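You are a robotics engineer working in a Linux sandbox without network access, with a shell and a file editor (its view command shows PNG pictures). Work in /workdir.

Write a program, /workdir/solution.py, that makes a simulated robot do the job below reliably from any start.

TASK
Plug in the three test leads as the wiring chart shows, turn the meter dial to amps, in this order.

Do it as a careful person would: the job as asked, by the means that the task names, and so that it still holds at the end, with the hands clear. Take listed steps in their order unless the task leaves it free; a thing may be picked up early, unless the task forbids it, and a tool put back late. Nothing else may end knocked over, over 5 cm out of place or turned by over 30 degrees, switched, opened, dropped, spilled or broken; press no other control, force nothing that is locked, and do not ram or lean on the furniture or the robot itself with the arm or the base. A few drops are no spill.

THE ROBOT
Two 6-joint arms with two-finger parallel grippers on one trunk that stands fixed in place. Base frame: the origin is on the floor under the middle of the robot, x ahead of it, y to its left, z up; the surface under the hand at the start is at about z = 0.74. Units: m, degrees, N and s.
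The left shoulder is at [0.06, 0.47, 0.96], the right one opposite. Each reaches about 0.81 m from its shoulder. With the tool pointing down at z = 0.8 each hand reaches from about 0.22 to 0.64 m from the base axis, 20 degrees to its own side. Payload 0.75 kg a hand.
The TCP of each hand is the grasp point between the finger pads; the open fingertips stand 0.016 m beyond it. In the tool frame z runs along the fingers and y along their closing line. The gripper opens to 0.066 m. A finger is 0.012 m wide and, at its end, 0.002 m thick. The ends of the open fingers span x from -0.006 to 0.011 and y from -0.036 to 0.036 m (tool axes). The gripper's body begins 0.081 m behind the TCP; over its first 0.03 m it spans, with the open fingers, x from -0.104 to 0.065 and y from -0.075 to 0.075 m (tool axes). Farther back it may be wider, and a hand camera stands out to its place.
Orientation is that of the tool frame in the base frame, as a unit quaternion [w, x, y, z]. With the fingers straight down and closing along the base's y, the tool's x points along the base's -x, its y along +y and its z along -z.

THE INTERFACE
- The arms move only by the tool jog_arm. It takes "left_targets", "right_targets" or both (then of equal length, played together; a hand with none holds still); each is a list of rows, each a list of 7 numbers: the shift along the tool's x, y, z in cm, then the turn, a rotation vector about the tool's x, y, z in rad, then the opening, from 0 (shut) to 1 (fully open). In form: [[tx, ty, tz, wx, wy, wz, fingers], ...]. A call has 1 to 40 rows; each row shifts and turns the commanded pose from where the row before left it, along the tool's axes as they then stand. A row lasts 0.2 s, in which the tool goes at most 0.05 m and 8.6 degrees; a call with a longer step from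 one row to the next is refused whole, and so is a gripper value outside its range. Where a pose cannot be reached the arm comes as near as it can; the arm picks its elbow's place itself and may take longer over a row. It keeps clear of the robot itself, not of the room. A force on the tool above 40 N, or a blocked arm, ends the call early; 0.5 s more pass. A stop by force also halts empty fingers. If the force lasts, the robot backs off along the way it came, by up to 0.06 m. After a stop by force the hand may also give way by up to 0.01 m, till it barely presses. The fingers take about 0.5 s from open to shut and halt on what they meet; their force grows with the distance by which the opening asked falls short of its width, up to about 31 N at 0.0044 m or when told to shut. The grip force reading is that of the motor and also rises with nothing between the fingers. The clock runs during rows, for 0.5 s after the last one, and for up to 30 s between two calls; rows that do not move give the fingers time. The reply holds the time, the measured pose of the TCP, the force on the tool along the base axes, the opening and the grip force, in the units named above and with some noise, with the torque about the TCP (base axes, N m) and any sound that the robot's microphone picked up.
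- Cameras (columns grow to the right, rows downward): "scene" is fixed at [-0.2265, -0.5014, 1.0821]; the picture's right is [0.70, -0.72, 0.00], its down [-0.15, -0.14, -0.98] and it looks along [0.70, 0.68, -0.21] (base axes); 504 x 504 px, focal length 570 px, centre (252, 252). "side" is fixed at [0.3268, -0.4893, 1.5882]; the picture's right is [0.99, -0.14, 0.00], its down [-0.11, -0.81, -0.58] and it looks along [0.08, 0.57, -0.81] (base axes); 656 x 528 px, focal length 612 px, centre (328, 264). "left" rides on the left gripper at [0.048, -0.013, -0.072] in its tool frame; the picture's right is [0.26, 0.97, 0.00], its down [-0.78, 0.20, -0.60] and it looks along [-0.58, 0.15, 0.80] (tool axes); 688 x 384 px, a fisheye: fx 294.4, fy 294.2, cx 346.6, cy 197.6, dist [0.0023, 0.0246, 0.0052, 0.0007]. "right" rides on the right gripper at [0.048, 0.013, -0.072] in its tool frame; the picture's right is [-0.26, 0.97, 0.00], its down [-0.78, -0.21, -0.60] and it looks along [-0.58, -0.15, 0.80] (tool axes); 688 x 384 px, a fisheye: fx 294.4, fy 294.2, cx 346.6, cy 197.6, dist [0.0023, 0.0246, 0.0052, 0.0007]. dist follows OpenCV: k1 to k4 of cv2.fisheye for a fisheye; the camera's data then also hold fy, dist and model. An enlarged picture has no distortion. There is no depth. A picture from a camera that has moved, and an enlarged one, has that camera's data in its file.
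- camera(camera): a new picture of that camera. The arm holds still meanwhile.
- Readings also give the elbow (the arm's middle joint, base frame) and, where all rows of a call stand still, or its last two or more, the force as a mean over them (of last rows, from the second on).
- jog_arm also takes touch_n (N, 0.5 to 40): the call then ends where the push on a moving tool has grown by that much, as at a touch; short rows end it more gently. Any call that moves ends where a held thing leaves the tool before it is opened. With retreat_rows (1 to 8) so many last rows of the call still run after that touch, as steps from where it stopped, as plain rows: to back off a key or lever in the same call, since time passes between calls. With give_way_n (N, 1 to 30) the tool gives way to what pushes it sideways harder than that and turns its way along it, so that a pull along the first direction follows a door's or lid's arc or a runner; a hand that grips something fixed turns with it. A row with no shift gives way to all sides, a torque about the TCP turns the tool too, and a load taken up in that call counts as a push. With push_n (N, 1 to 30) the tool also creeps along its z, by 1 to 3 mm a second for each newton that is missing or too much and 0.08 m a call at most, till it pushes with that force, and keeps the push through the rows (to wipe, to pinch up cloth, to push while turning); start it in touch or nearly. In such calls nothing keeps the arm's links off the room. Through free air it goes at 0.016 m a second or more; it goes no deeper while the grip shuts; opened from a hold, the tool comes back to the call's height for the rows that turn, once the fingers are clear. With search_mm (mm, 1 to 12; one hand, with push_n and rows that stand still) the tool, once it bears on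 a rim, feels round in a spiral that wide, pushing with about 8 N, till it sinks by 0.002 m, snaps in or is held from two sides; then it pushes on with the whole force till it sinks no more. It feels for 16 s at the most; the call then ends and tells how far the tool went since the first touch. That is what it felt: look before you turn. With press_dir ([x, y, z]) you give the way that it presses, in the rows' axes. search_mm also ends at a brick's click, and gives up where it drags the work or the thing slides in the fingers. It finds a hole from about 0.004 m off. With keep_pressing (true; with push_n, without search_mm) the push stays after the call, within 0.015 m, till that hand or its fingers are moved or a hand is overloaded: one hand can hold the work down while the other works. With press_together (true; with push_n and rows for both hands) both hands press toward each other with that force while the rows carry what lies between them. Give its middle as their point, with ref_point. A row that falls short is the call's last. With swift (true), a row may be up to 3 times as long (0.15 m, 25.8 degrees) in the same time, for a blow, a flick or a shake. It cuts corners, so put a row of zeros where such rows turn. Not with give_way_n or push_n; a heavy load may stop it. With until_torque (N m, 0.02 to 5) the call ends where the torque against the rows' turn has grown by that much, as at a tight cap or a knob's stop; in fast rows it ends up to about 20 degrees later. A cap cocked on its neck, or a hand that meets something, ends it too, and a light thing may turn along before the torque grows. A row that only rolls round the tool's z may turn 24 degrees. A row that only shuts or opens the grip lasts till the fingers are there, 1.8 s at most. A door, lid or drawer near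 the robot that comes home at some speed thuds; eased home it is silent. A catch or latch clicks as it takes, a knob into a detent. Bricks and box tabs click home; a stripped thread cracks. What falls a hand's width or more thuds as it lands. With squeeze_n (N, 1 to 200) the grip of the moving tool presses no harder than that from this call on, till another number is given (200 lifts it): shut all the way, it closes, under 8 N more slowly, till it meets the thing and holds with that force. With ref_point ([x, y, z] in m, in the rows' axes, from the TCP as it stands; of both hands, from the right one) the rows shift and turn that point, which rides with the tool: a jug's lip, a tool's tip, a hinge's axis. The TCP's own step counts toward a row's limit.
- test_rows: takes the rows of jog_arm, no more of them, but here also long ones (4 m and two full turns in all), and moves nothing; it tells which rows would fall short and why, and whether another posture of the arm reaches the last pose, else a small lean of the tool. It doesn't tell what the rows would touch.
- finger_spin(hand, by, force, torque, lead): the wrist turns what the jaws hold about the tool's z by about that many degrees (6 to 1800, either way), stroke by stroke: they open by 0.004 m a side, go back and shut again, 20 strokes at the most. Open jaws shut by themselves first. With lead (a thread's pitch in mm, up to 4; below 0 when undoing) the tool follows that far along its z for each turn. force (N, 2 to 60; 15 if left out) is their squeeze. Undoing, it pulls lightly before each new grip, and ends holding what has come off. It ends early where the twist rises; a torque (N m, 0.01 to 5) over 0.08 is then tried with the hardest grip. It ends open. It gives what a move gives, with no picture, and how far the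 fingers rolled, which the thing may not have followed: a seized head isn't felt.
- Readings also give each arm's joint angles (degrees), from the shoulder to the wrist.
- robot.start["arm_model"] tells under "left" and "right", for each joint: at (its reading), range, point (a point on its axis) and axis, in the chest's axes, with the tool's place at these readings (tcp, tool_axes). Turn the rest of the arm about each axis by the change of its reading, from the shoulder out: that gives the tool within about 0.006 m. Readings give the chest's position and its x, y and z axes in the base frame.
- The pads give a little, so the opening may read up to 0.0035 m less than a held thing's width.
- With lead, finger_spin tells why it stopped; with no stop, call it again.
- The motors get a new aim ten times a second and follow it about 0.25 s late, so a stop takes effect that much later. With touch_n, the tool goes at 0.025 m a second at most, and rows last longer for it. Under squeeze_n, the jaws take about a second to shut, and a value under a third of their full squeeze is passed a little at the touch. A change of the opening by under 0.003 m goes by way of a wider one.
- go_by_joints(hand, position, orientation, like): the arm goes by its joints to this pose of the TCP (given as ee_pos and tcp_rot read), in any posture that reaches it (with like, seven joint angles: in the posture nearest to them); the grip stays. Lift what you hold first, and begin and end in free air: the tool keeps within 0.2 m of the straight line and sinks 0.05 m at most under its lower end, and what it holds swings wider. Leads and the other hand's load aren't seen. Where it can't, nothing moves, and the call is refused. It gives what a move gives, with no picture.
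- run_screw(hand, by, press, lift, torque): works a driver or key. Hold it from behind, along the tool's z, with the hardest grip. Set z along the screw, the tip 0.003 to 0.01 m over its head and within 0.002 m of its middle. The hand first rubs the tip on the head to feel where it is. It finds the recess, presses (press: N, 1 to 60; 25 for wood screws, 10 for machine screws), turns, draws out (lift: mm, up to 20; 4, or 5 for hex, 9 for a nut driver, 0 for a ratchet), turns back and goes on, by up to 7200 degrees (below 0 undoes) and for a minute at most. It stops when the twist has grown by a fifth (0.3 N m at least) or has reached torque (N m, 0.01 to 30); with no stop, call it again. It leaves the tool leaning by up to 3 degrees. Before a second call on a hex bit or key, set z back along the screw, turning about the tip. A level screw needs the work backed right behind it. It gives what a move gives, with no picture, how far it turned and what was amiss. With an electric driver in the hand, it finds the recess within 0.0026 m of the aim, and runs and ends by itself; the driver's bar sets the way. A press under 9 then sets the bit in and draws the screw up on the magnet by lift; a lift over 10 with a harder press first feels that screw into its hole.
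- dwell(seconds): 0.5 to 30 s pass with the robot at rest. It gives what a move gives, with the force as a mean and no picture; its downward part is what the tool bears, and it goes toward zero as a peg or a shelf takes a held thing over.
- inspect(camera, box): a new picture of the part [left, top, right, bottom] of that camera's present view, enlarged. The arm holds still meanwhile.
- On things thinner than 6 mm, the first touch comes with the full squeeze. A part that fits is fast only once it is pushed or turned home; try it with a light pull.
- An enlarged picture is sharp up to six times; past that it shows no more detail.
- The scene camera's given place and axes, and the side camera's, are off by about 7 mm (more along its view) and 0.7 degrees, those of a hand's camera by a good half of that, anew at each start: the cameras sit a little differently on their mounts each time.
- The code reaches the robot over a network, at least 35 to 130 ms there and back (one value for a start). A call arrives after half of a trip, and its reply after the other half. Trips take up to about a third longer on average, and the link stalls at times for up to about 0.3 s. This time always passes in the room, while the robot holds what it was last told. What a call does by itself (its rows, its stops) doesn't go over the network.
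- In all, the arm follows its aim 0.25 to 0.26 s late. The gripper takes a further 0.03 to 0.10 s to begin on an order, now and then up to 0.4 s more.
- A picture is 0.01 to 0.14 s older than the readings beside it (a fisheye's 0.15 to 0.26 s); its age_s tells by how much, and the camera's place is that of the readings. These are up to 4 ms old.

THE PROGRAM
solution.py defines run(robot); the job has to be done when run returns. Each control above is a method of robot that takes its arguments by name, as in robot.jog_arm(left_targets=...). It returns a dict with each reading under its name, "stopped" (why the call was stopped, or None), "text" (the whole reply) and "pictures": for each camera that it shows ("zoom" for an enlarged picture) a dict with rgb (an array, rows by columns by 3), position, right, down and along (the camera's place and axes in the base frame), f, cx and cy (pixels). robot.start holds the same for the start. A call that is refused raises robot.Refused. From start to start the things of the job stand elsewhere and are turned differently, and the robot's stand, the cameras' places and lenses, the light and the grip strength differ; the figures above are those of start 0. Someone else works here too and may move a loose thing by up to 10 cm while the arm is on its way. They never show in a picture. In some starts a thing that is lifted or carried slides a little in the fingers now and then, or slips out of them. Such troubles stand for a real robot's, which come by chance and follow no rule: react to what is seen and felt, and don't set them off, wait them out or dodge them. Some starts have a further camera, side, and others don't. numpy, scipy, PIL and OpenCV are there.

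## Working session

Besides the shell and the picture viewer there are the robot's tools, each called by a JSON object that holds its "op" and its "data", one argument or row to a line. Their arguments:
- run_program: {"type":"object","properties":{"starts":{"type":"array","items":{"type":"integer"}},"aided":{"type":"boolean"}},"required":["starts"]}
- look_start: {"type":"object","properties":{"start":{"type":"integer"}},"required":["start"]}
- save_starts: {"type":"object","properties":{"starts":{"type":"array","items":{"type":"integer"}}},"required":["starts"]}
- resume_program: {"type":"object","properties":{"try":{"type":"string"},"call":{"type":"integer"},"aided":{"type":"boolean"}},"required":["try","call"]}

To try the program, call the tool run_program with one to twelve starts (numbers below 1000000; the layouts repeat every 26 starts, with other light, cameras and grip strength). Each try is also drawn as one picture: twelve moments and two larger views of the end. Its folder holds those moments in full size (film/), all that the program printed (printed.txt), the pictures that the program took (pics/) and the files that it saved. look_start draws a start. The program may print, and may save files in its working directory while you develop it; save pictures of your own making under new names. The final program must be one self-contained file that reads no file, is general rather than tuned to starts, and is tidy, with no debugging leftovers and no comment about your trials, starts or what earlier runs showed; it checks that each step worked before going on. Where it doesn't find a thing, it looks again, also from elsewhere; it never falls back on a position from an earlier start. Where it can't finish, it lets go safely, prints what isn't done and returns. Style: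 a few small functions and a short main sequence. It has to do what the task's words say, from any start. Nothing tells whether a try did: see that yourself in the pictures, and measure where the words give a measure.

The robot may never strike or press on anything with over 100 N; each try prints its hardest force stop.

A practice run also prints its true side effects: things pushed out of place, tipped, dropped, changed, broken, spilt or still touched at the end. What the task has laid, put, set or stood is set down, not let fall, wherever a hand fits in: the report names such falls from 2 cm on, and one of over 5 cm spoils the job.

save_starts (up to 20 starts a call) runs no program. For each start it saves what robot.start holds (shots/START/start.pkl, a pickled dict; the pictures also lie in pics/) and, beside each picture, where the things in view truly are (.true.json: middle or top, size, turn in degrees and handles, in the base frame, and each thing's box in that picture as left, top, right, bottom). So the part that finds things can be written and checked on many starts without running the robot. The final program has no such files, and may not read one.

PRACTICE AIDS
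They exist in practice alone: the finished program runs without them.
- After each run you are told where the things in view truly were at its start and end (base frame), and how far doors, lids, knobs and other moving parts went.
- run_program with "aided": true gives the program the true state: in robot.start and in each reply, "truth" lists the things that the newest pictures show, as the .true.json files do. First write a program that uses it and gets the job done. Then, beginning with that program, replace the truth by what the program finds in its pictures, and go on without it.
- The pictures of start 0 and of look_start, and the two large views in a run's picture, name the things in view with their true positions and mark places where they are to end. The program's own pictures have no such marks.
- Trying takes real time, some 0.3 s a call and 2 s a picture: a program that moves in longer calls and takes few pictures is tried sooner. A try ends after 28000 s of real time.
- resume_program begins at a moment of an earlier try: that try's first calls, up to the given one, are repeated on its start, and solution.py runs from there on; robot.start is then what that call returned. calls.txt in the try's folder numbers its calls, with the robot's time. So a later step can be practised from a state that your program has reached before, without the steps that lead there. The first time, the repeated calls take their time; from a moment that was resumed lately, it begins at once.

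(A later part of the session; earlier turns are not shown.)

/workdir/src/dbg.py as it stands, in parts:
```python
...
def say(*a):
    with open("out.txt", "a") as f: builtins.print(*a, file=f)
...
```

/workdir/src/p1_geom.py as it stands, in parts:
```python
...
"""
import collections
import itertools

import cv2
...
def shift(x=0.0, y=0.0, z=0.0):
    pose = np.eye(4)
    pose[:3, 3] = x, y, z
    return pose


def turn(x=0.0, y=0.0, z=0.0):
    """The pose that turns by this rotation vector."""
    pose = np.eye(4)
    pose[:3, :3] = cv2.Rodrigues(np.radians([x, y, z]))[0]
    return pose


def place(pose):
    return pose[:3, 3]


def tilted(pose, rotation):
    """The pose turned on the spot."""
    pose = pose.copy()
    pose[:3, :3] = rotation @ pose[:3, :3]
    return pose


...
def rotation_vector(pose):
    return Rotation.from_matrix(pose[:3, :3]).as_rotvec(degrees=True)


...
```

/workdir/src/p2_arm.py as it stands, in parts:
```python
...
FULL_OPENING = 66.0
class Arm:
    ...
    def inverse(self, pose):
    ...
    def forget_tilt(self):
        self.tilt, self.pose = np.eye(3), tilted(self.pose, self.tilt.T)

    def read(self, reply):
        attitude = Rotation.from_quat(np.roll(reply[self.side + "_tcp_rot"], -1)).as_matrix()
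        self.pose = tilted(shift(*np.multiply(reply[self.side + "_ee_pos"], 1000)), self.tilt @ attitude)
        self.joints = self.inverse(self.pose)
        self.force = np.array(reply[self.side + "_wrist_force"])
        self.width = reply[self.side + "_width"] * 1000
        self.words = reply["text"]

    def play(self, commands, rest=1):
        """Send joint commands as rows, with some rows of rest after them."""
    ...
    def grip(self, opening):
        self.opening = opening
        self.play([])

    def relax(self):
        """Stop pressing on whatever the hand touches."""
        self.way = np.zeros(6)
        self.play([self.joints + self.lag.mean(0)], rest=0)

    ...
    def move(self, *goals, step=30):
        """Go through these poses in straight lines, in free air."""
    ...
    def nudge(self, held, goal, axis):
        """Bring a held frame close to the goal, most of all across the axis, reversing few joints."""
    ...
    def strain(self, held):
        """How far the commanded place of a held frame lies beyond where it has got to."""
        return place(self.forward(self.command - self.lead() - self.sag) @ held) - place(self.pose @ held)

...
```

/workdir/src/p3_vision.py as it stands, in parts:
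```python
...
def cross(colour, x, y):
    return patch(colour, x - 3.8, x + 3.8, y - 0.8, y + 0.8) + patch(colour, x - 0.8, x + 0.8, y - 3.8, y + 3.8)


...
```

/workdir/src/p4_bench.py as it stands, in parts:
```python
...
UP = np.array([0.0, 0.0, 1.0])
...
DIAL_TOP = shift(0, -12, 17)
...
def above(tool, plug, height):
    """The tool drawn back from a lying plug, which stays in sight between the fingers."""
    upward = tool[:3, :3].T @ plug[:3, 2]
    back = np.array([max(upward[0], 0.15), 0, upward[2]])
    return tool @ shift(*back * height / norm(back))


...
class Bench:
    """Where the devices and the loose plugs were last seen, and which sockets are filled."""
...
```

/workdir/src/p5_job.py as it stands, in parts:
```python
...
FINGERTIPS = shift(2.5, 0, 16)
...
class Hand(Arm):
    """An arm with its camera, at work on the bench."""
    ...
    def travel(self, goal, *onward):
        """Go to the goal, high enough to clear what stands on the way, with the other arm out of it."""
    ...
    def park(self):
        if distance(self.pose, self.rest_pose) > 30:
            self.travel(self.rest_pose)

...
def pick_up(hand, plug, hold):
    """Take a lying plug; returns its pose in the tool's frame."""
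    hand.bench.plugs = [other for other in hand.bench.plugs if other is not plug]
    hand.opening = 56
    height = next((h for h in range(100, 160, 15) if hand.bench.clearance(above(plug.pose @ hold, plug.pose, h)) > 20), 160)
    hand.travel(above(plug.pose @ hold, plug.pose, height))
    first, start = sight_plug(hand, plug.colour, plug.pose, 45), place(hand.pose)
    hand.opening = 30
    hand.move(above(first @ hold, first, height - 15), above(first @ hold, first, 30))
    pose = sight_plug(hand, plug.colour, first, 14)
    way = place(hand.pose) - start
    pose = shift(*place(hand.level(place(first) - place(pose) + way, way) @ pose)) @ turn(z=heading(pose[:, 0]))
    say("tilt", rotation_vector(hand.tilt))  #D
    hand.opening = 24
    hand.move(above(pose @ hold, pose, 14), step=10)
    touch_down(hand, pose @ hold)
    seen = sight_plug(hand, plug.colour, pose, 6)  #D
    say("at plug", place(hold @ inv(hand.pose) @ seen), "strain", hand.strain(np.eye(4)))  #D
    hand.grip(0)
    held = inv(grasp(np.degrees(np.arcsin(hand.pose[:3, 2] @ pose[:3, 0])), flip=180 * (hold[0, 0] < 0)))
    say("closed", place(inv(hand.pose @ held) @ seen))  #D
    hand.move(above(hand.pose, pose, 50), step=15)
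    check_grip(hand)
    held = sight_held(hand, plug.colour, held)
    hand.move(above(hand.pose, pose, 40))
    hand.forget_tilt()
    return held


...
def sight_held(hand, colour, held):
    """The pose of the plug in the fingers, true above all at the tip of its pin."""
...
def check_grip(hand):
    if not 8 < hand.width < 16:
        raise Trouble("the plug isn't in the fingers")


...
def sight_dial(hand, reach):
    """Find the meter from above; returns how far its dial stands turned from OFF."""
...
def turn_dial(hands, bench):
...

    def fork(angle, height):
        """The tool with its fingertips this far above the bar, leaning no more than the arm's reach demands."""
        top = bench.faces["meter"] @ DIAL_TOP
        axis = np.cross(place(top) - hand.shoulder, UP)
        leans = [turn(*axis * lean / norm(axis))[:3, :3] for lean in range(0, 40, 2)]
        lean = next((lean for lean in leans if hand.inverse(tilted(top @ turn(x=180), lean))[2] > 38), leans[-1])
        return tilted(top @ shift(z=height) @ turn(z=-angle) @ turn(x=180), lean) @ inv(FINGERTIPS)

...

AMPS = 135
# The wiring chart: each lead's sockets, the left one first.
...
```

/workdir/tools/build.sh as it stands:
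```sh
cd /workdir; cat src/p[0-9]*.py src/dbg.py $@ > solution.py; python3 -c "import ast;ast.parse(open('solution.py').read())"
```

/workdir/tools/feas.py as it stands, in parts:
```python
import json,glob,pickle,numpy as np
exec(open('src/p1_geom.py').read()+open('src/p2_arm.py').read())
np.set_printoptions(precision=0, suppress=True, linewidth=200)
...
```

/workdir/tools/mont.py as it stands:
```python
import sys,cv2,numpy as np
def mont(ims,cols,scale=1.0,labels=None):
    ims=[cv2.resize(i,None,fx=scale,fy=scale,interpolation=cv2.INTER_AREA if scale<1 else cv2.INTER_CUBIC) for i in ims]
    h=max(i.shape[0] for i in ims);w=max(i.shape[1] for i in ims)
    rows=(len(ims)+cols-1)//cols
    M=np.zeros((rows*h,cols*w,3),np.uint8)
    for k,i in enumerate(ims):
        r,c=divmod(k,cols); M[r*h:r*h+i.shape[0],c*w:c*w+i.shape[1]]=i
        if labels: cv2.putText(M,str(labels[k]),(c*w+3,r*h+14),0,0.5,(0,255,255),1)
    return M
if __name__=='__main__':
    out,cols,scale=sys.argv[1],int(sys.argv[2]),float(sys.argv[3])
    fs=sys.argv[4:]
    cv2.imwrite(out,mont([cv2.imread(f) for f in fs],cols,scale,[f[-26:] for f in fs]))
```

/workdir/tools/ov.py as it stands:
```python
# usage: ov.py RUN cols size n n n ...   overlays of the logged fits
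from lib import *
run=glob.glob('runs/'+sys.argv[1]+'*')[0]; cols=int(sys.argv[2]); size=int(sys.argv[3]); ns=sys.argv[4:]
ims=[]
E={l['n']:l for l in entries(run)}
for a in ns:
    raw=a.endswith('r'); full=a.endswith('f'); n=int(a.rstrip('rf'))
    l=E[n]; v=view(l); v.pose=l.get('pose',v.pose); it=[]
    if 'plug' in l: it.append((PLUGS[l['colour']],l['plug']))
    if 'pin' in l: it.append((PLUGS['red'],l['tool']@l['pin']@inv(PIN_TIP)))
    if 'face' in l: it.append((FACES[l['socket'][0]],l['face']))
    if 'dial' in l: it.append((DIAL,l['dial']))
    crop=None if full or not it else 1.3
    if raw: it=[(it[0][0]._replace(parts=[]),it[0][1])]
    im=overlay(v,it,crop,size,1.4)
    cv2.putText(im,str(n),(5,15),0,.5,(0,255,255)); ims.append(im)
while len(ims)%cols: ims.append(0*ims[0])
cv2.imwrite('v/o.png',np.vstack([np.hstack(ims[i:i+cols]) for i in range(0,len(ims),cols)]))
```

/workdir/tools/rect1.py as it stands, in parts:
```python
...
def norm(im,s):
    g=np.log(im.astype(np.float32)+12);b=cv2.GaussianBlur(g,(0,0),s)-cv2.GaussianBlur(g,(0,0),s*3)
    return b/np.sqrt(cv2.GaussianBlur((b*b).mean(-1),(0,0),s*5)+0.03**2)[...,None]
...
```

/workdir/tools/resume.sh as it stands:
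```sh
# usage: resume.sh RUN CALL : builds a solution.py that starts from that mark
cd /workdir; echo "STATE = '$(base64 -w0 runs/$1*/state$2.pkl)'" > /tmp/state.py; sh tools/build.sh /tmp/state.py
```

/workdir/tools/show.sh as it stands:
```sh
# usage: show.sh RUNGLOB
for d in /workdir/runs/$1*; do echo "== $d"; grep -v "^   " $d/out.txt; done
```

```bash
cd /workdir && tail -22 runs/024*/out.txt | grep "^   " | cut -c1-140; python3 tools/ov.py 024 3 500 222 225 244 $(grep "pic$" runs/024*/out.txt | tail -2 | awk '{print substr($1,2) "f"}'); python3 - <<'E'
import cv2,numpy as np
a=cv2.imread('/workdir/v/o.png'); b=cv2.imread('/workdir/runs/024_start15/film.png')[600:,640:]
a[500:812,1000:]=cv2.resize(b,(500,312)); cv2.imwrite('/workdir/v/o.png',a)
E
```

```text
   #255 r1 t=372.8 rt=197 p=[ 520.4 -166.1  802.7] q=[ 32  48  64   4  65 -62] F=[-0.6 -0.3  5.6] w=11.2
   #256 r31 t=376.6 rt=206 p=[ 523.4 -168.7  802.7] q=[32 49 63  4 66  0] F=[-3.9 -1.6  0.1] w=12.4
    try: _run(Spy(robot))
         ~~~~^^^^^^^^^^^^
    say("DIAL", turn_dial(hands, bench))
                ~~~~~~~~~^^^^^^^^^^^^^^
    hand.move(*[fork(turned, -8) for turned in np.linspace(angle, AMPS + 10, 30)])
    ~~~~~~~~~^^^^^^^^^^^^^^^^^^^^^^^^^^^^^^^^^^^^^^^^^^^^^^^^^^^^^^^^^^^^^^^^^^^^^
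    self.play(commands)
    ~~~~~~~~~^^^^^^^^^^
    raise Trouble(f"the {self.side} arm was stopped")
```

View /workdir/v/o.png

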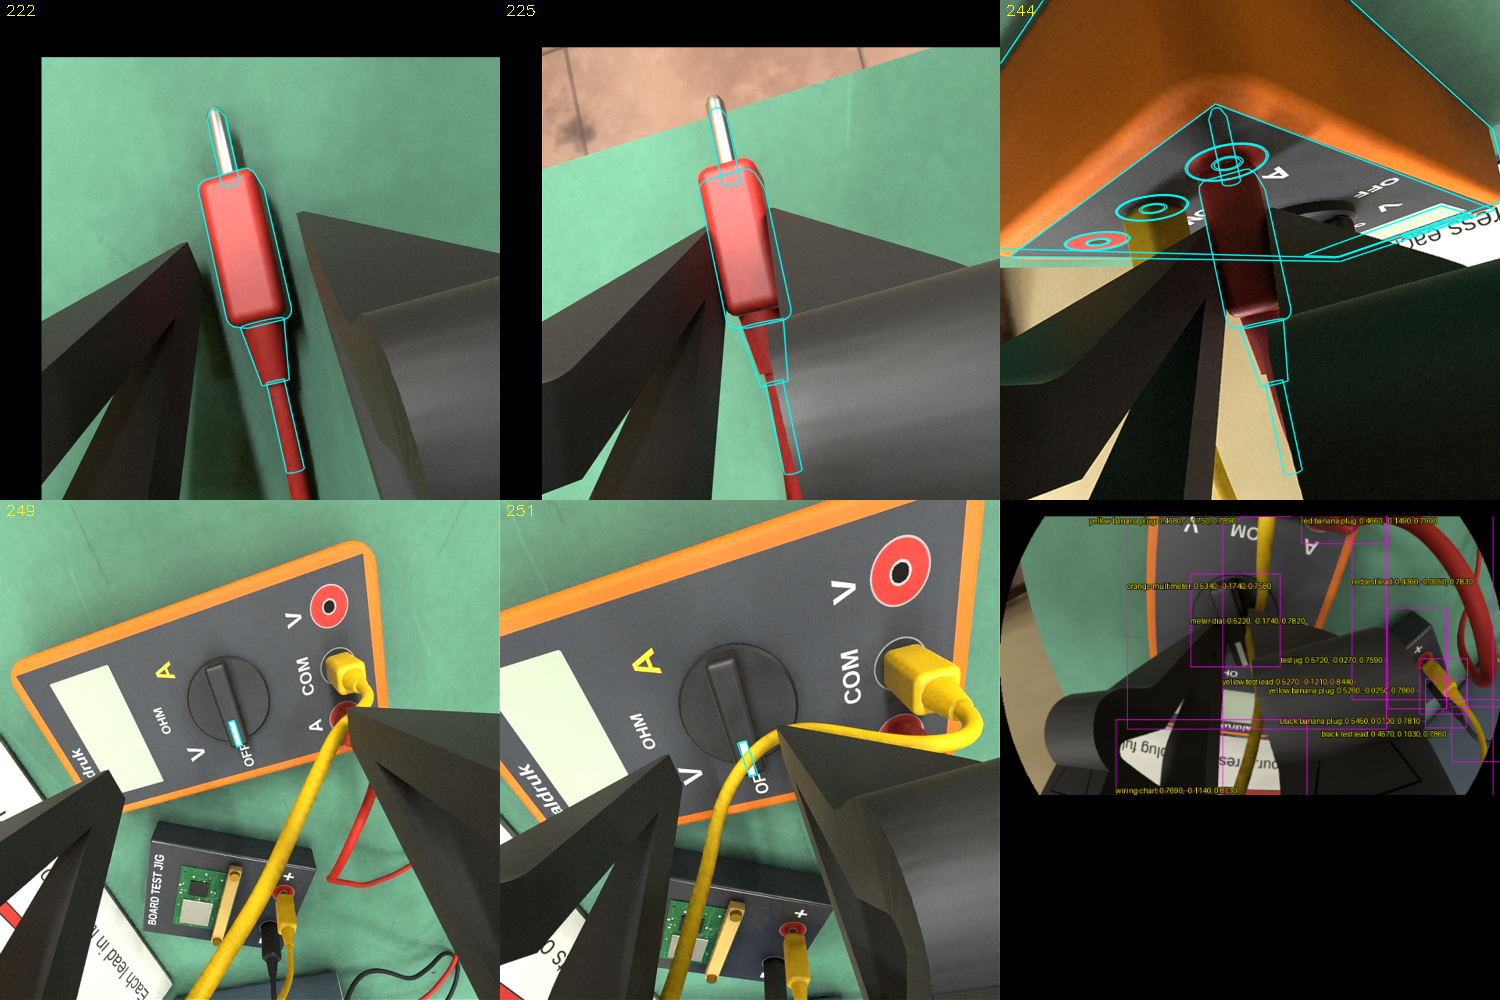

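```bash
cd /workdir && python3 - <<'E'
s=open('src/p5_job.py').read()
s=s.replace('''    hand.move(above(hand.pose, pose, 50), step=15)
    check_grip(hand)
    held = sight_held(hand, plug.colour, held)
    hand.move(above(hand.pose, pose, 40))
''','''    hand.move(above(hand.pose, pose, 18), step=10)
    check_grip(hand)
    held = sight_held(hand, plug.colour, held)
    hand.move(above(hand.pose, pose, 70))
''')
a=s.index('    def fork(angle'); b=s.index('AMPS = 135')
s=s[:a]+'''    def fork(angle, height, aside=0):
        """The tool with its fingertips this far above the bar, leaning no more than the arm's reach demands."""
        top = bench.faces["meter"] @ DIAL_TOP
        axis = np.cross(place(top) - hand.shoulder, UP)
        leans = [turn(*axis * lean / norm(axis))[:3, :3] for lean in range(0, 30, 2)]
        lean = next((lean for lean in leans if hand.inverse(tilted(top @ turn(x=180), lean))[2] > 46), leans[-1])
        return tilted(top @ shift(aside, 0, height) @ turn(z=-angle) @ turn(x=180), lean) @ inv(FINGERTIPS)

    hand.opening = FULL_OPENING
    hand.travel(fork(0, 70, 60))
    angle = sight_dial(hand, 60)
    if angle < AMPS - 8:
        # Shut fingers come in from the side, so that no cable gets between them, and they leave the same way.
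        hand.grip(2)
        hand.move(fork(0, 14, 50), fork(0, 12), fork(angle, 10), step=15)
        hand.grip(23)
        for height in (3, -4, -9):
            hand.nudge(FINGERTIPS, fork(angle, height) @ FINGERTIPS, UP)
        say("at dial", place(inv(fork(angle, -9)) @ hand.pose), hand.strain(FINGERTIPS), hand.pose[:3, 2].round(2).tolist())  #D
        hand.grip(10)
        with contextlib.suppress(Trouble):
            hand.move(*[fork(turned, -9) for turned in np.linspace(angle, AMPS + 6, 30)])
        say("turned", place(inv(fork(AMPS, -9)) @ hand.pose), rotation_vector(inv(fork(AMPS, -9)) @ hand.pose), hand.width, hand.force)  #D
        hand.relax()
        hand.grip(23)
        hand.move(shift(z=26) @ hand.pose, fork(0, 17), fork(0, 20, 50), fork(0, 70, 60), step=15)
        hand.grip(FULL_OPENING)
        angle = sight_dial(hand, 30)
    hand.forget_tilt()
    return angle >= AMPS - 8


'''+s[b:]
open('src/p5_job.py','w').write(s)
s=open('src/p1_geom.py').read()
s=s.replace("import collections\n","import collections\nimport contextlib\n")
open('src/p1_geom.py','w').write(s)
E
sh tools/resume.sh 024 247; grep -c . runs/024*/calls.txt; head -3 runs/024*/calls.txt
```

```text
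256
1 2.9 s jog_arm
2 6.3 s jog_arm
3 6.5 s inspect
```

{"op": "resume_program", "data": {
  "try": "024_start15",
  "call": 247,
  "aided": true
}}

```text
start 15: the program ran to its end; ended at 399 s after 16 calls; force stops 0; side effects: none; picture: runs/025_start15/film.png
truly, at the start (base frame, m): red test lead middle [0.28, -0.052, 0.743]; red banana plug middle [0.268, 0.209, 0.746], turned -82.0 degrees; red banana plug middle [0.291, -0.314, 0.746], turned -104.0 degrees; yellow test lead middle [0.33, 0.022, 0.743]; yellow banana plug middle [0.347, 0.218, 0.746], turned -78.0 degrees; yellow banana plug middle [0.313, -0.174, 0.746], turned -108.0 degrees; black test lead middle [0.402, 0.012, 0.743]; black banana plug middle [0.44, 0.226, 0.746], turned -87.0 degrees; black banana plug middle [0.365, -0.201, 0.746], turned -122.0 degrees; meter dial middle [0.522, -0.174, 0.782], turned to 0.0 degrees (shut 0.0, open 135.0); orange multimeter middle [0.534, -0.174, 0.758], turned -89.0 degrees; bench supply middle [0.59, 0.171, 0.81], turned -90.0 degrees; teal microscope camera middle [0.303, 0.348, 0.759], turned -84.0 degrees; test jig middle [0.572, -0.027, 0.759], turned -118.0 degrees
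truly, at the end (base frame, m): red test lead middle [0.433, -0.002, 0.786]; red banana plug middle [0.485, 0.14, 0.782], turned -42.0 degrees; red banana plug middle [0.47, -0.149, 0.802], turned 160.0 degrees; yellow test lead middle [0.524, -0.106, 0.886]; yellow banana plug middle [0.526, -0.025, 0.786], turned -23.0 degrees; yellow banana plug middle [0.466, -0.175, 0.789], turned -179.0 degrees; black test lead middle [0.457, 0.103, 0.786]; black banana plug middle [0.487, 0.2, 0.782], turned -81.0 degrees; black banana plug middle [0.545, 0.01, 0.781], turned -156.0 degrees; meter dial middle [0.522, -0.174, 0.782], turned to 135.0 degrees (shut 0.0, open 135.0); teal microscope camera middle [0.303, 0.348, 0.759], turned -84.0 degrees; red column knob middle [0.303, 0.417, 0.748], turned -90.0 degrees; short spacer middle [0.303, 0.485, 0.751], turned -97.0 degrees; rubber eye cup middle [0.372, 0.372, 0.747], turned -90.0 degrees; rubber eye cup middle [0.372, 0.442, 0.747], turned -90.0 degrees; long spacer middle [0.303, 0.555, 0.76], turned -85.0 degrees
truly, parts that move: meter dial turns from 0 (shut) to 135 (open) degrees: 0 at the start, 0 to 135 on the way, 135 at the end
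```

```bash
cd /workdir && sh tools/show.sh 025 | grep -v "^  step"
```

```text
== /workdir/runs/025_start15
MARK 247 t 357.6
dial 0.46 moved [-11.2   6.3  10.9] [0.9 4.6 0.7] angle 6.531847344117714e-15
at dial [-0.3 -1.  -0.2] [ 0.9 -0.5 -1.1] [0.01, -0.01, -1.0]
EVENT #257  ['heard: click, click, click']
turned [ 0.7  0.2 -3.8] [-0.  -0.1  5.5] 11.0 [5.7 4.7 0.1]
dial 0.54 moved [1.  0.8 1.2] [ 0.2  0.  -0.4] angle 135.0
DIAL True
END t 398.5 rt 50
```

```bash
cd /workdir && grep -rhoi ".\{0,160\}\(short\|commanded pose\|keeps clear\|could not\|can't\).\{0,220\}" runs/0[01]*/out.txt runs/0[01]*/printed.txt 2>/dev/null | sed 's/[0-9.]\+/N/g' | sort | uniq -c | sort -rn | head -12 | cut -c1-420
```

```text
      1 _pickleNPicklingError: Can't pickle <class '<run_path>NPlug'>: import of module '<run_path>' failed
      1 N right hand would fall short: row N, N, N, N, N, N, N, N, N, N, N, N, N, N (row N: the arm would meet the robot's body; short by N m and N degrees; no clear posture reaches the last pose from here)
      1 N right hand would fall short: row N, N, N, N, N, N, N, N, N, N, N (row N: the arm would meet the robot's body; short by N m and N degrees; no clear posture reaches the last pose from here)
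```

```bash
cd /workdir && cat > src/x4.py <<'E'
def _run(robot):
    bench = Bench(); h = Hand(robot, "right", bench)
    def go(tag, T):
        try: h.move(T)
        except Trouble as e: say("trouble", e)
        say(tag, place(h.pose), "cmd-j", h.command - h.joints)
    go("a", shift(280, -150, 790) @ turn(y=180))
    go("keepout", shift(170, -150, 790) @ turn(y=180))
    go("back", shift(300, -150, 850) @ turn(y=180))
    go("other arm", shift(374, 120, 1012) @ turn(y=180))
    go("back", shift(300, -150, 950) @ turn(y=180))
    try: h.play([h.command + (0, 0, 0, 0, 0, 150)])
    except Trouble as e: say("trouble", e)
    say("roll", h.command - h.joints)
    go("back", shift(300, -150, 950) @ turn(y=180))
E
sh tools/build.sh src/x4.py
```

```text
(no output)
```

{"op": "run_program", "data": {
  "starts": [15],
  "aided": true
}}

```text
start 15: the program ran to its end; ended at 26 s after 7 calls; force stops 0; side effects: none; picture: runs/026_start15/film.png
truly, at the start (base frame, m): red test lead middle [0.28, -0.052, 0.743]; red banana plug middle [0.268, 0.209, 0.746], turned -82.0 degrees; red banana plug middle [0.291, -0.314, 0.746], turned -104.0 degrees; yellow test lead middle [0.33, 0.022, 0.743]; yellow banana plug middle [0.347, 0.218, 0.746], turned -78.0 degrees; yellow banana plug middle [0.313, -0.174, 0.746], turned -108.0 degrees; black test lead middle [0.402, 0.012, 0.743]; black banana plug middle [0.44, 0.226, 0.746], turned -87.0 degrees; black banana plug middle [0.365, -0.201, 0.746], turned -122.0 degrees; meter dial middle [0.522, -0.174, 0.782], turned to 0.0 degrees (shut 0.0, open 135.0); orange multimeter middle [0.534, -0.174, 0.758], turned -89.0 degrees; bench supply middle [0.59, 0.171, 0.81], turned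 -90.0 degrees; teal microscope camera middle [0.303, 0.348, 0.759], turned -84.0 degrees; test jig middle [0.572, -0.027, 0.759], turned -118.0 degrees
truly, at the end (base frame, m): red test lead middle [0.28, -0.052, 0.743]; red banana plug middle [0.268, 0.209, 0.746], turned -82.0 degrees; red banana plug middle [0.291, -0.314, 0.746], turned -104.0 degrees; yellow test lead middle [0.33, 0.022, 0.743]; yellow banana plug middle [0.347, 0.218, 0.746], turned -78.0 degrees; yellow banana plug middle [0.313, -0.174, 0.746], turned -108.0 degrees; black test lead middle [0.402, 0.012, 0.743]; black banana plug middle [0.44, 0.226, 0.746], turned -87.0 degrees; black banana plug middle [0.365, -0.201, 0.746], turned -122.0 degrees; meter dial middle [0.522, -0.174, 0.782], turned to 0.0 degrees (shut 0.0, open 135.0); orange multimeter middle [0.534, -0.174, 0.758], turned -89.0 degrees; test jig middle [0.572, -0.027, 0.759], turned -118.0 degrees; bench supply middle [0.59, 0.171, 0.81], turned -90.0 degrees; teal microscope camera middle [0.303, 0.348, 0.759], turned -84.0 degrees; wiring chart middle [0.769, -0.114, 0.873], turned -89.0 degrees
truly, parts that move: meter dial turns from 0 (shut) to 135 (open) degrees: 0 at the start, 0 to 0 on the way, 0 at the end
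```

```bash
cd /workdir && cat runs/026*/out.txt | grep -v "^   lag" | cut -c1-400
```

```text
   #1 r12 t=3.1 rt=1 p=[ 280.3 -150.4  789.3] q=[ 56  25 111   0  44  56] F=[1.2 0.6 5.1] w=66.0
a [ 280.3 -150.4  789.3] cmd-j [ 0.1  0.6  0.5  0.3 -0.3 -0.4]
   #2 r5 t=4.5 rt=2 p=[ 196.2 -149.7  790.5] q=[ 67  20 121   0  39  67] F=[ 3.8  8.4 -6.3] w=66.0
EVENT #2  ["right hand out of reach, approached as far as the arm can: row 4 (row 4: the arm would meet the robot's body; short by 0.023 m and 0.0 degrees)"]
keepout [ 196.2 -149.7  790.5] cmd-j [ 4.  -2.6  2.7  0.4 -1.5  3.4]
   #3 r7 t=6.6 rt=2 p=[ 323.  -152.2  850.7] q=[ 50  21 102   0  56  51] F=[-5.4 -6.8  1.8] w=66.0
back [ 323.  -152.2  850.7] cmd-j [ 2.4 -1.5  3.1  0.3 -1.5  1.9]
   #4 r20 t=9.3 rt=4 p=[375.   -0.2 939.7] q=[56 46 42  0 90 56] F=[-11.8 -21.9  -5.2] w=66.0
EVENT #4  ['right hand out of reach, approached as far as the arm can: row 10 (row 10: the arm would meet the other arm; short by 0.01 m and 1.0 degrees)', 'the right forearm leant on something, up to 10 N']
other arm [375.   -0.2 939.7] cmd-j [  6.6  22.5 -21.1   0.3  19.8   6.8]
   #5 r14 t=12.7 rt=5 p=[ 343.4 -183.6  999.9] q=[ 42  -3 108  10  55  36] F=[8.  8.4 2.5] w=66.0
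EVENT #5  ['the right forearm leant on something, up to 11 N']
back [ 343.4 -183.6  999.9] cmd-j [12.2 11.8 -9.7 -9.3 16.  17.1]
   #6 r21 t=17.4 rt=7 p=[ 345.8 -186.7 1000.3] q=[ 40  -4 109  11  54 175] F=[ 6.4  4.5 -1. ] w=66.0
EVENT #6  ['right hand out of reach, approached as far as the arm can: row 20 (row 20: joint 6 at its end (1 is at the shoulder); short by 0.001 m and 7.0 degrees)']
roll [ 13.5  12.2 -10.3 -11.2  16.6  28.5]
   #7 r39 t=25.9 rt=10 p=[ 347.1 -180.3  995.3] q=[ 42  -1 107   8  56  29] F=[-7.1 -6.5 -2.8] w=66.0
back [ 347.1 -180.3  995.3] cmd-j [ 12.2  13.7 -10.5  -8.7  17.1  25. ]
END t 25.9 rt 10
```

```bash
cd /workdir && ls runs/026*/film; cat runs/026*/printed.txt | head; python3 tools/mont.py v/o.png 3 0.8 runs/026*/film/0[3-5]*
```

```text
00_0s.png
01_0s.png
02_7s.png
03_7s.png
04_7s.png
05_13s.png
06_13s.png
07_26s.png
08_26s.png
09_26s.png
10_26s.png
11_26s.png
```

View /workdir/v/o.png

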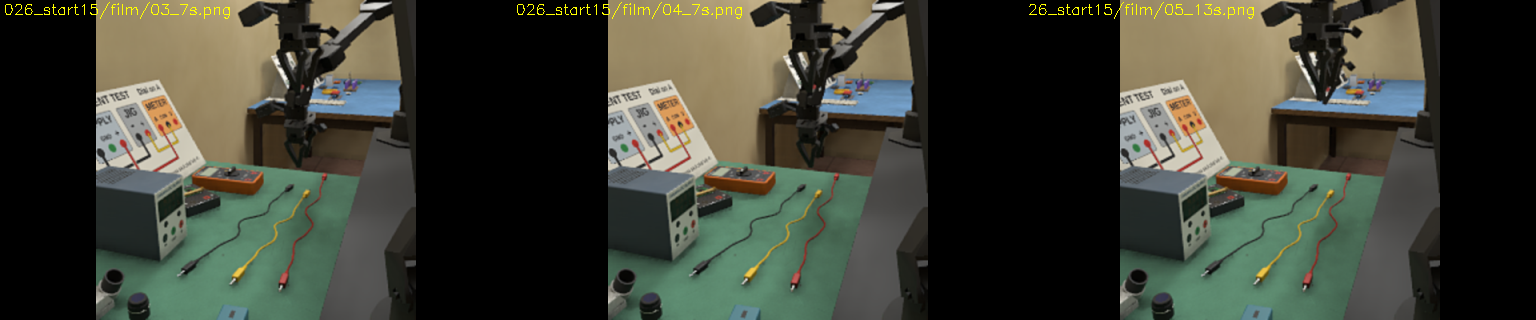

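```bash
cd /workdir && cat > src/x4.py <<'E'
def _run(robot):
    bench = Bench(); h = Hand(robot, "right", bench); l = Hand(robot, "left", bench)
    def go(tag, T):
        try: h.move(T)
        except Trouble as e: say("trouble", e)
        say(tag, place(h.pose), "cmd-j", h.command - h.joints)
    def sync():
        T = h.pose
        try:
            r = robot.go_by_joints(hand="right", position=(place(T) / 1000).tolist(), orientation=np.roll(Rotation.from_matrix(T[:3, :3]).as_quat(), 1).tolist())
            h.command = h.joints; h.read(r); say("synced", place(T), place(h.pose), h.command - h.joints)
        except robot.Refused as e: say("refused", e); h.command = h.joints
    go("a", shift(323, -150, 850) @ turn(y=180))
    go("near", shift(370, -15, 930) @ turn(y=180))
    robot.camera(camera="scene"); robot.camera(camera="left")
    go("a", shift(323, -150, 850) @ turn(y=180))
    l.park()
    go("other arm", shift(374, 120, 1012) @ turn(y=180))
    robot.camera(camera="scene")
    sync()
    go("back", shift(280, -150, 790) @ turn(y=180))
    go("keepout", shift(170, -150, 790) @ turn(y=180))
    sync()
    go("back", shift(300, -150, 850) @ turn(y=180))
    go("back", shift(280, -150, 790) @ turn(y=180))
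E
sh tools/build.sh src/x4.py
```

```text
(no output)
```

{"op": "run_program", "data": {
  "starts": [15],
  "aided": true
}}

```text
start 15: the program ran to its end; ended at 28 s after 14 calls; force stops 1, the hardest at 40 N; side effects: none; picture: runs/027_start15/film.png
truly, at the start (base frame, m): red test lead middle [0.28, -0.052, 0.743]; red banana plug middle [0.268, 0.209, 0.746], turned -82.0 degrees; red banana plug middle [0.291, -0.314, 0.746], turned -104.0 degrees; yellow test lead middle [0.33, 0.022, 0.743]; yellow banana plug middle [0.347, 0.218, 0.746], turned -78.0 degrees; yellow banana plug middle [0.313, -0.174, 0.746], turned -108.0 degrees; black test lead middle [0.402, 0.012, 0.743]; black banana plug middle [0.44, 0.226, 0.746], turned -87.0 degrees; black banana plug middle [0.365, -0.201, 0.746], turned -122.0 degrees; meter dial middle [0.522, -0.174, 0.782], turned to 0.0 degrees (shut 0.0, open 135.0); orange multimeter middle [0.534, -0.174, 0.758], turned -89.0 degrees; bench supply middle [0.59, 0.171, 0.81], turned -90.0 degrees; teal microscope camera middle [0.303, 0.348, 0.759], turned -84.0 degrees; test jig middle [0.572, -0.027, 0.759], turned -118.0 degrees
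truly, at the end (base frame, m): red test lead middle [0.28, -0.052, 0.743]; red banana plug middle [0.268, 0.209, 0.746], turned -82.0 degrees; red banana plug middle [0.291, -0.314, 0.746], turned -104.0 degrees; yellow test lead middle [0.33, 0.022, 0.743]; yellow banana plug middle [0.347, 0.218, 0.746], turned -78.0 degrees; yellow banana plug middle [0.313, -0.174, 0.746], turned -108.0 degrees; black test lead middle [0.402, 0.012, 0.743]; black banana plug middle [0.44, 0.226, 0.746], turned -87.0 degrees; black banana plug middle [0.365, -0.201, 0.746], turned -122.0 degrees; meter dial middle [0.522, -0.174, 0.782], turned to 0.0 degrees (shut 0.0, open 135.0); orange multimeter middle [0.534, -0.174, 0.758], turned -89.0 degrees; teal microscope camera middle [0.303, 0.348, 0.759], turned -84.0 degrees; red column knob middle [0.303, 0.417, 0.748], turned -90.0 degrees; short spacer middle [0.303, 0.485, 0.751], turned -97.0 degrees; test jig middle [0.572, -0.027, 0.759], turned -118.0 degrees; rubber eye cup middle [0.372, 0.372, 0.747], turned -90.0 degrees
truly, parts that move: meter dial turns from 0 (shut) to 135 (open) degrees: 0 at the start, 0 to 0 on the way, 0 at the end
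```

```bash
cd /workdir && cat runs/027*/out.txt | grep -v "^   lag" | cut -c1-300; python3 tools/mont.py v/o.png 3 0.8 $(ls runs/027*/pics/*.png | tail -3)
```

```text
   #1 r10 t=2.7 rt=1 p=[ 323.4 -151.5  850.9] q=[ 50  21 102   0  56  50] F=[1.1 0.5 5.1] w=66.0
a [ 323.4 -151.5  850.9] cmd-j [ 0.3  0.8  0.4  0.1 -0.7  0.3]
   #2 r11 t=5.5 rt=3 p=[368.4 -13.1 925.3] q=[56 45 46  0 90 56] F=[-11.8 -17.7  -3.8] w=66.0
near [368.4 -13.1 925.3] cmd-j [-0.  -0.2  0.6  0.2 -0.4  0.1]
   #3 pic
   #4 pic
   #5 r11 t=8.7 rt=5 p=[ 323.9 -149.6  849.2] q=[ 51  22 102   0  56  50] F=[ 7.2 11.  -4.1] w=66.0
a [ 323.9 -149.6  849.2] cmd-j [-0.1 -1.6  0.4  0.1 -0.3  0.1]
   #6 l17 t=12.8 rt=7 p=[ 259.3  402.8 1054. ] q=[ 18 -29 118   1  90  18] F=[ 8.6 -3.8  4.4] w=66.0
   #7 r20 t=17.3 rt=9 p=[329.   23.6 878.6] q=[ 62  65  18   0 107  61] F=[ 0.6  0.9 -0.7] w=66.0
EVENT #7 stopped in row 20 (right hand): the force on the tool passed its limit at 40 N (the readings are from after the stop); the commanded pose is now the measured one []
trouble the right arm was stopped
other arm [329.   23.6 878.6] cmd-j [0. 0. 0. 0. 0. 0.]
   #8 pic
   #9 r0 t=18.3 rt=10 p=[329.7  23.4 885.5] q=[ 61  65  16   0 108  61] F=[-2.5 -4.4  7.6] w=66.0
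synced [329.   23.6 878.6] [329.7  23.4 885.5] [ 0.1  0.4  0.6  0.  -0.6  0.1]
   #10 r19 t=22.8 rt=12 p=[ 278.  -153.7  784.7] q=[ 55  26 112   0  44  55] F=[ 6.3  8.7 -5.1] w=66.0
back [ 278.  -153.7  784.7] cmd-j [-0.  -2.2  0.1 -0.1 -0.3  0.3]
   #11 r5 t=24.2 rt=13 p=[ 197.1 -151.3  787.4] q=[ 67  20 121   0  39  67] F=[ 5.1  8.7 -4.7] w=66.0
EVENT #11  ["right hand out of reach, approached as far as the arm can: row 4 (row 4: the arm would meet the robot's body; short by 0.024 m and 1.0 degrees)"]
keepout [ 197.1 -151.3  787.4] cmd-j [ 4.3 -3.8  2.2 -0.  -1.1  4. ]
refused it found no way there; nothing moved
   #12 r6 t=26.2 rt=14 p=[ 294.  -148.   861.1] q=[ 54  17 108   1  54  53] F=[-6.9 -8.3  0.6] w=66.0
back [ 294.  -148.   861.1] cmd-j [-0.5  2.4 -1.1 -0.9  0.5  0.2]
   #13 r4 t=27.6 rt=14 p=[ 270.4 -147.5  789.4] q=[ 57  25 112   0  43  57] F=[1.5 0.7 4.9] w=66.0
back [ 270.4 -147.5  789.4] cmd-j [-0.4  1.9  0.2 -0.5 -0.3 -0.2]
END t 27.6 rt 14
```

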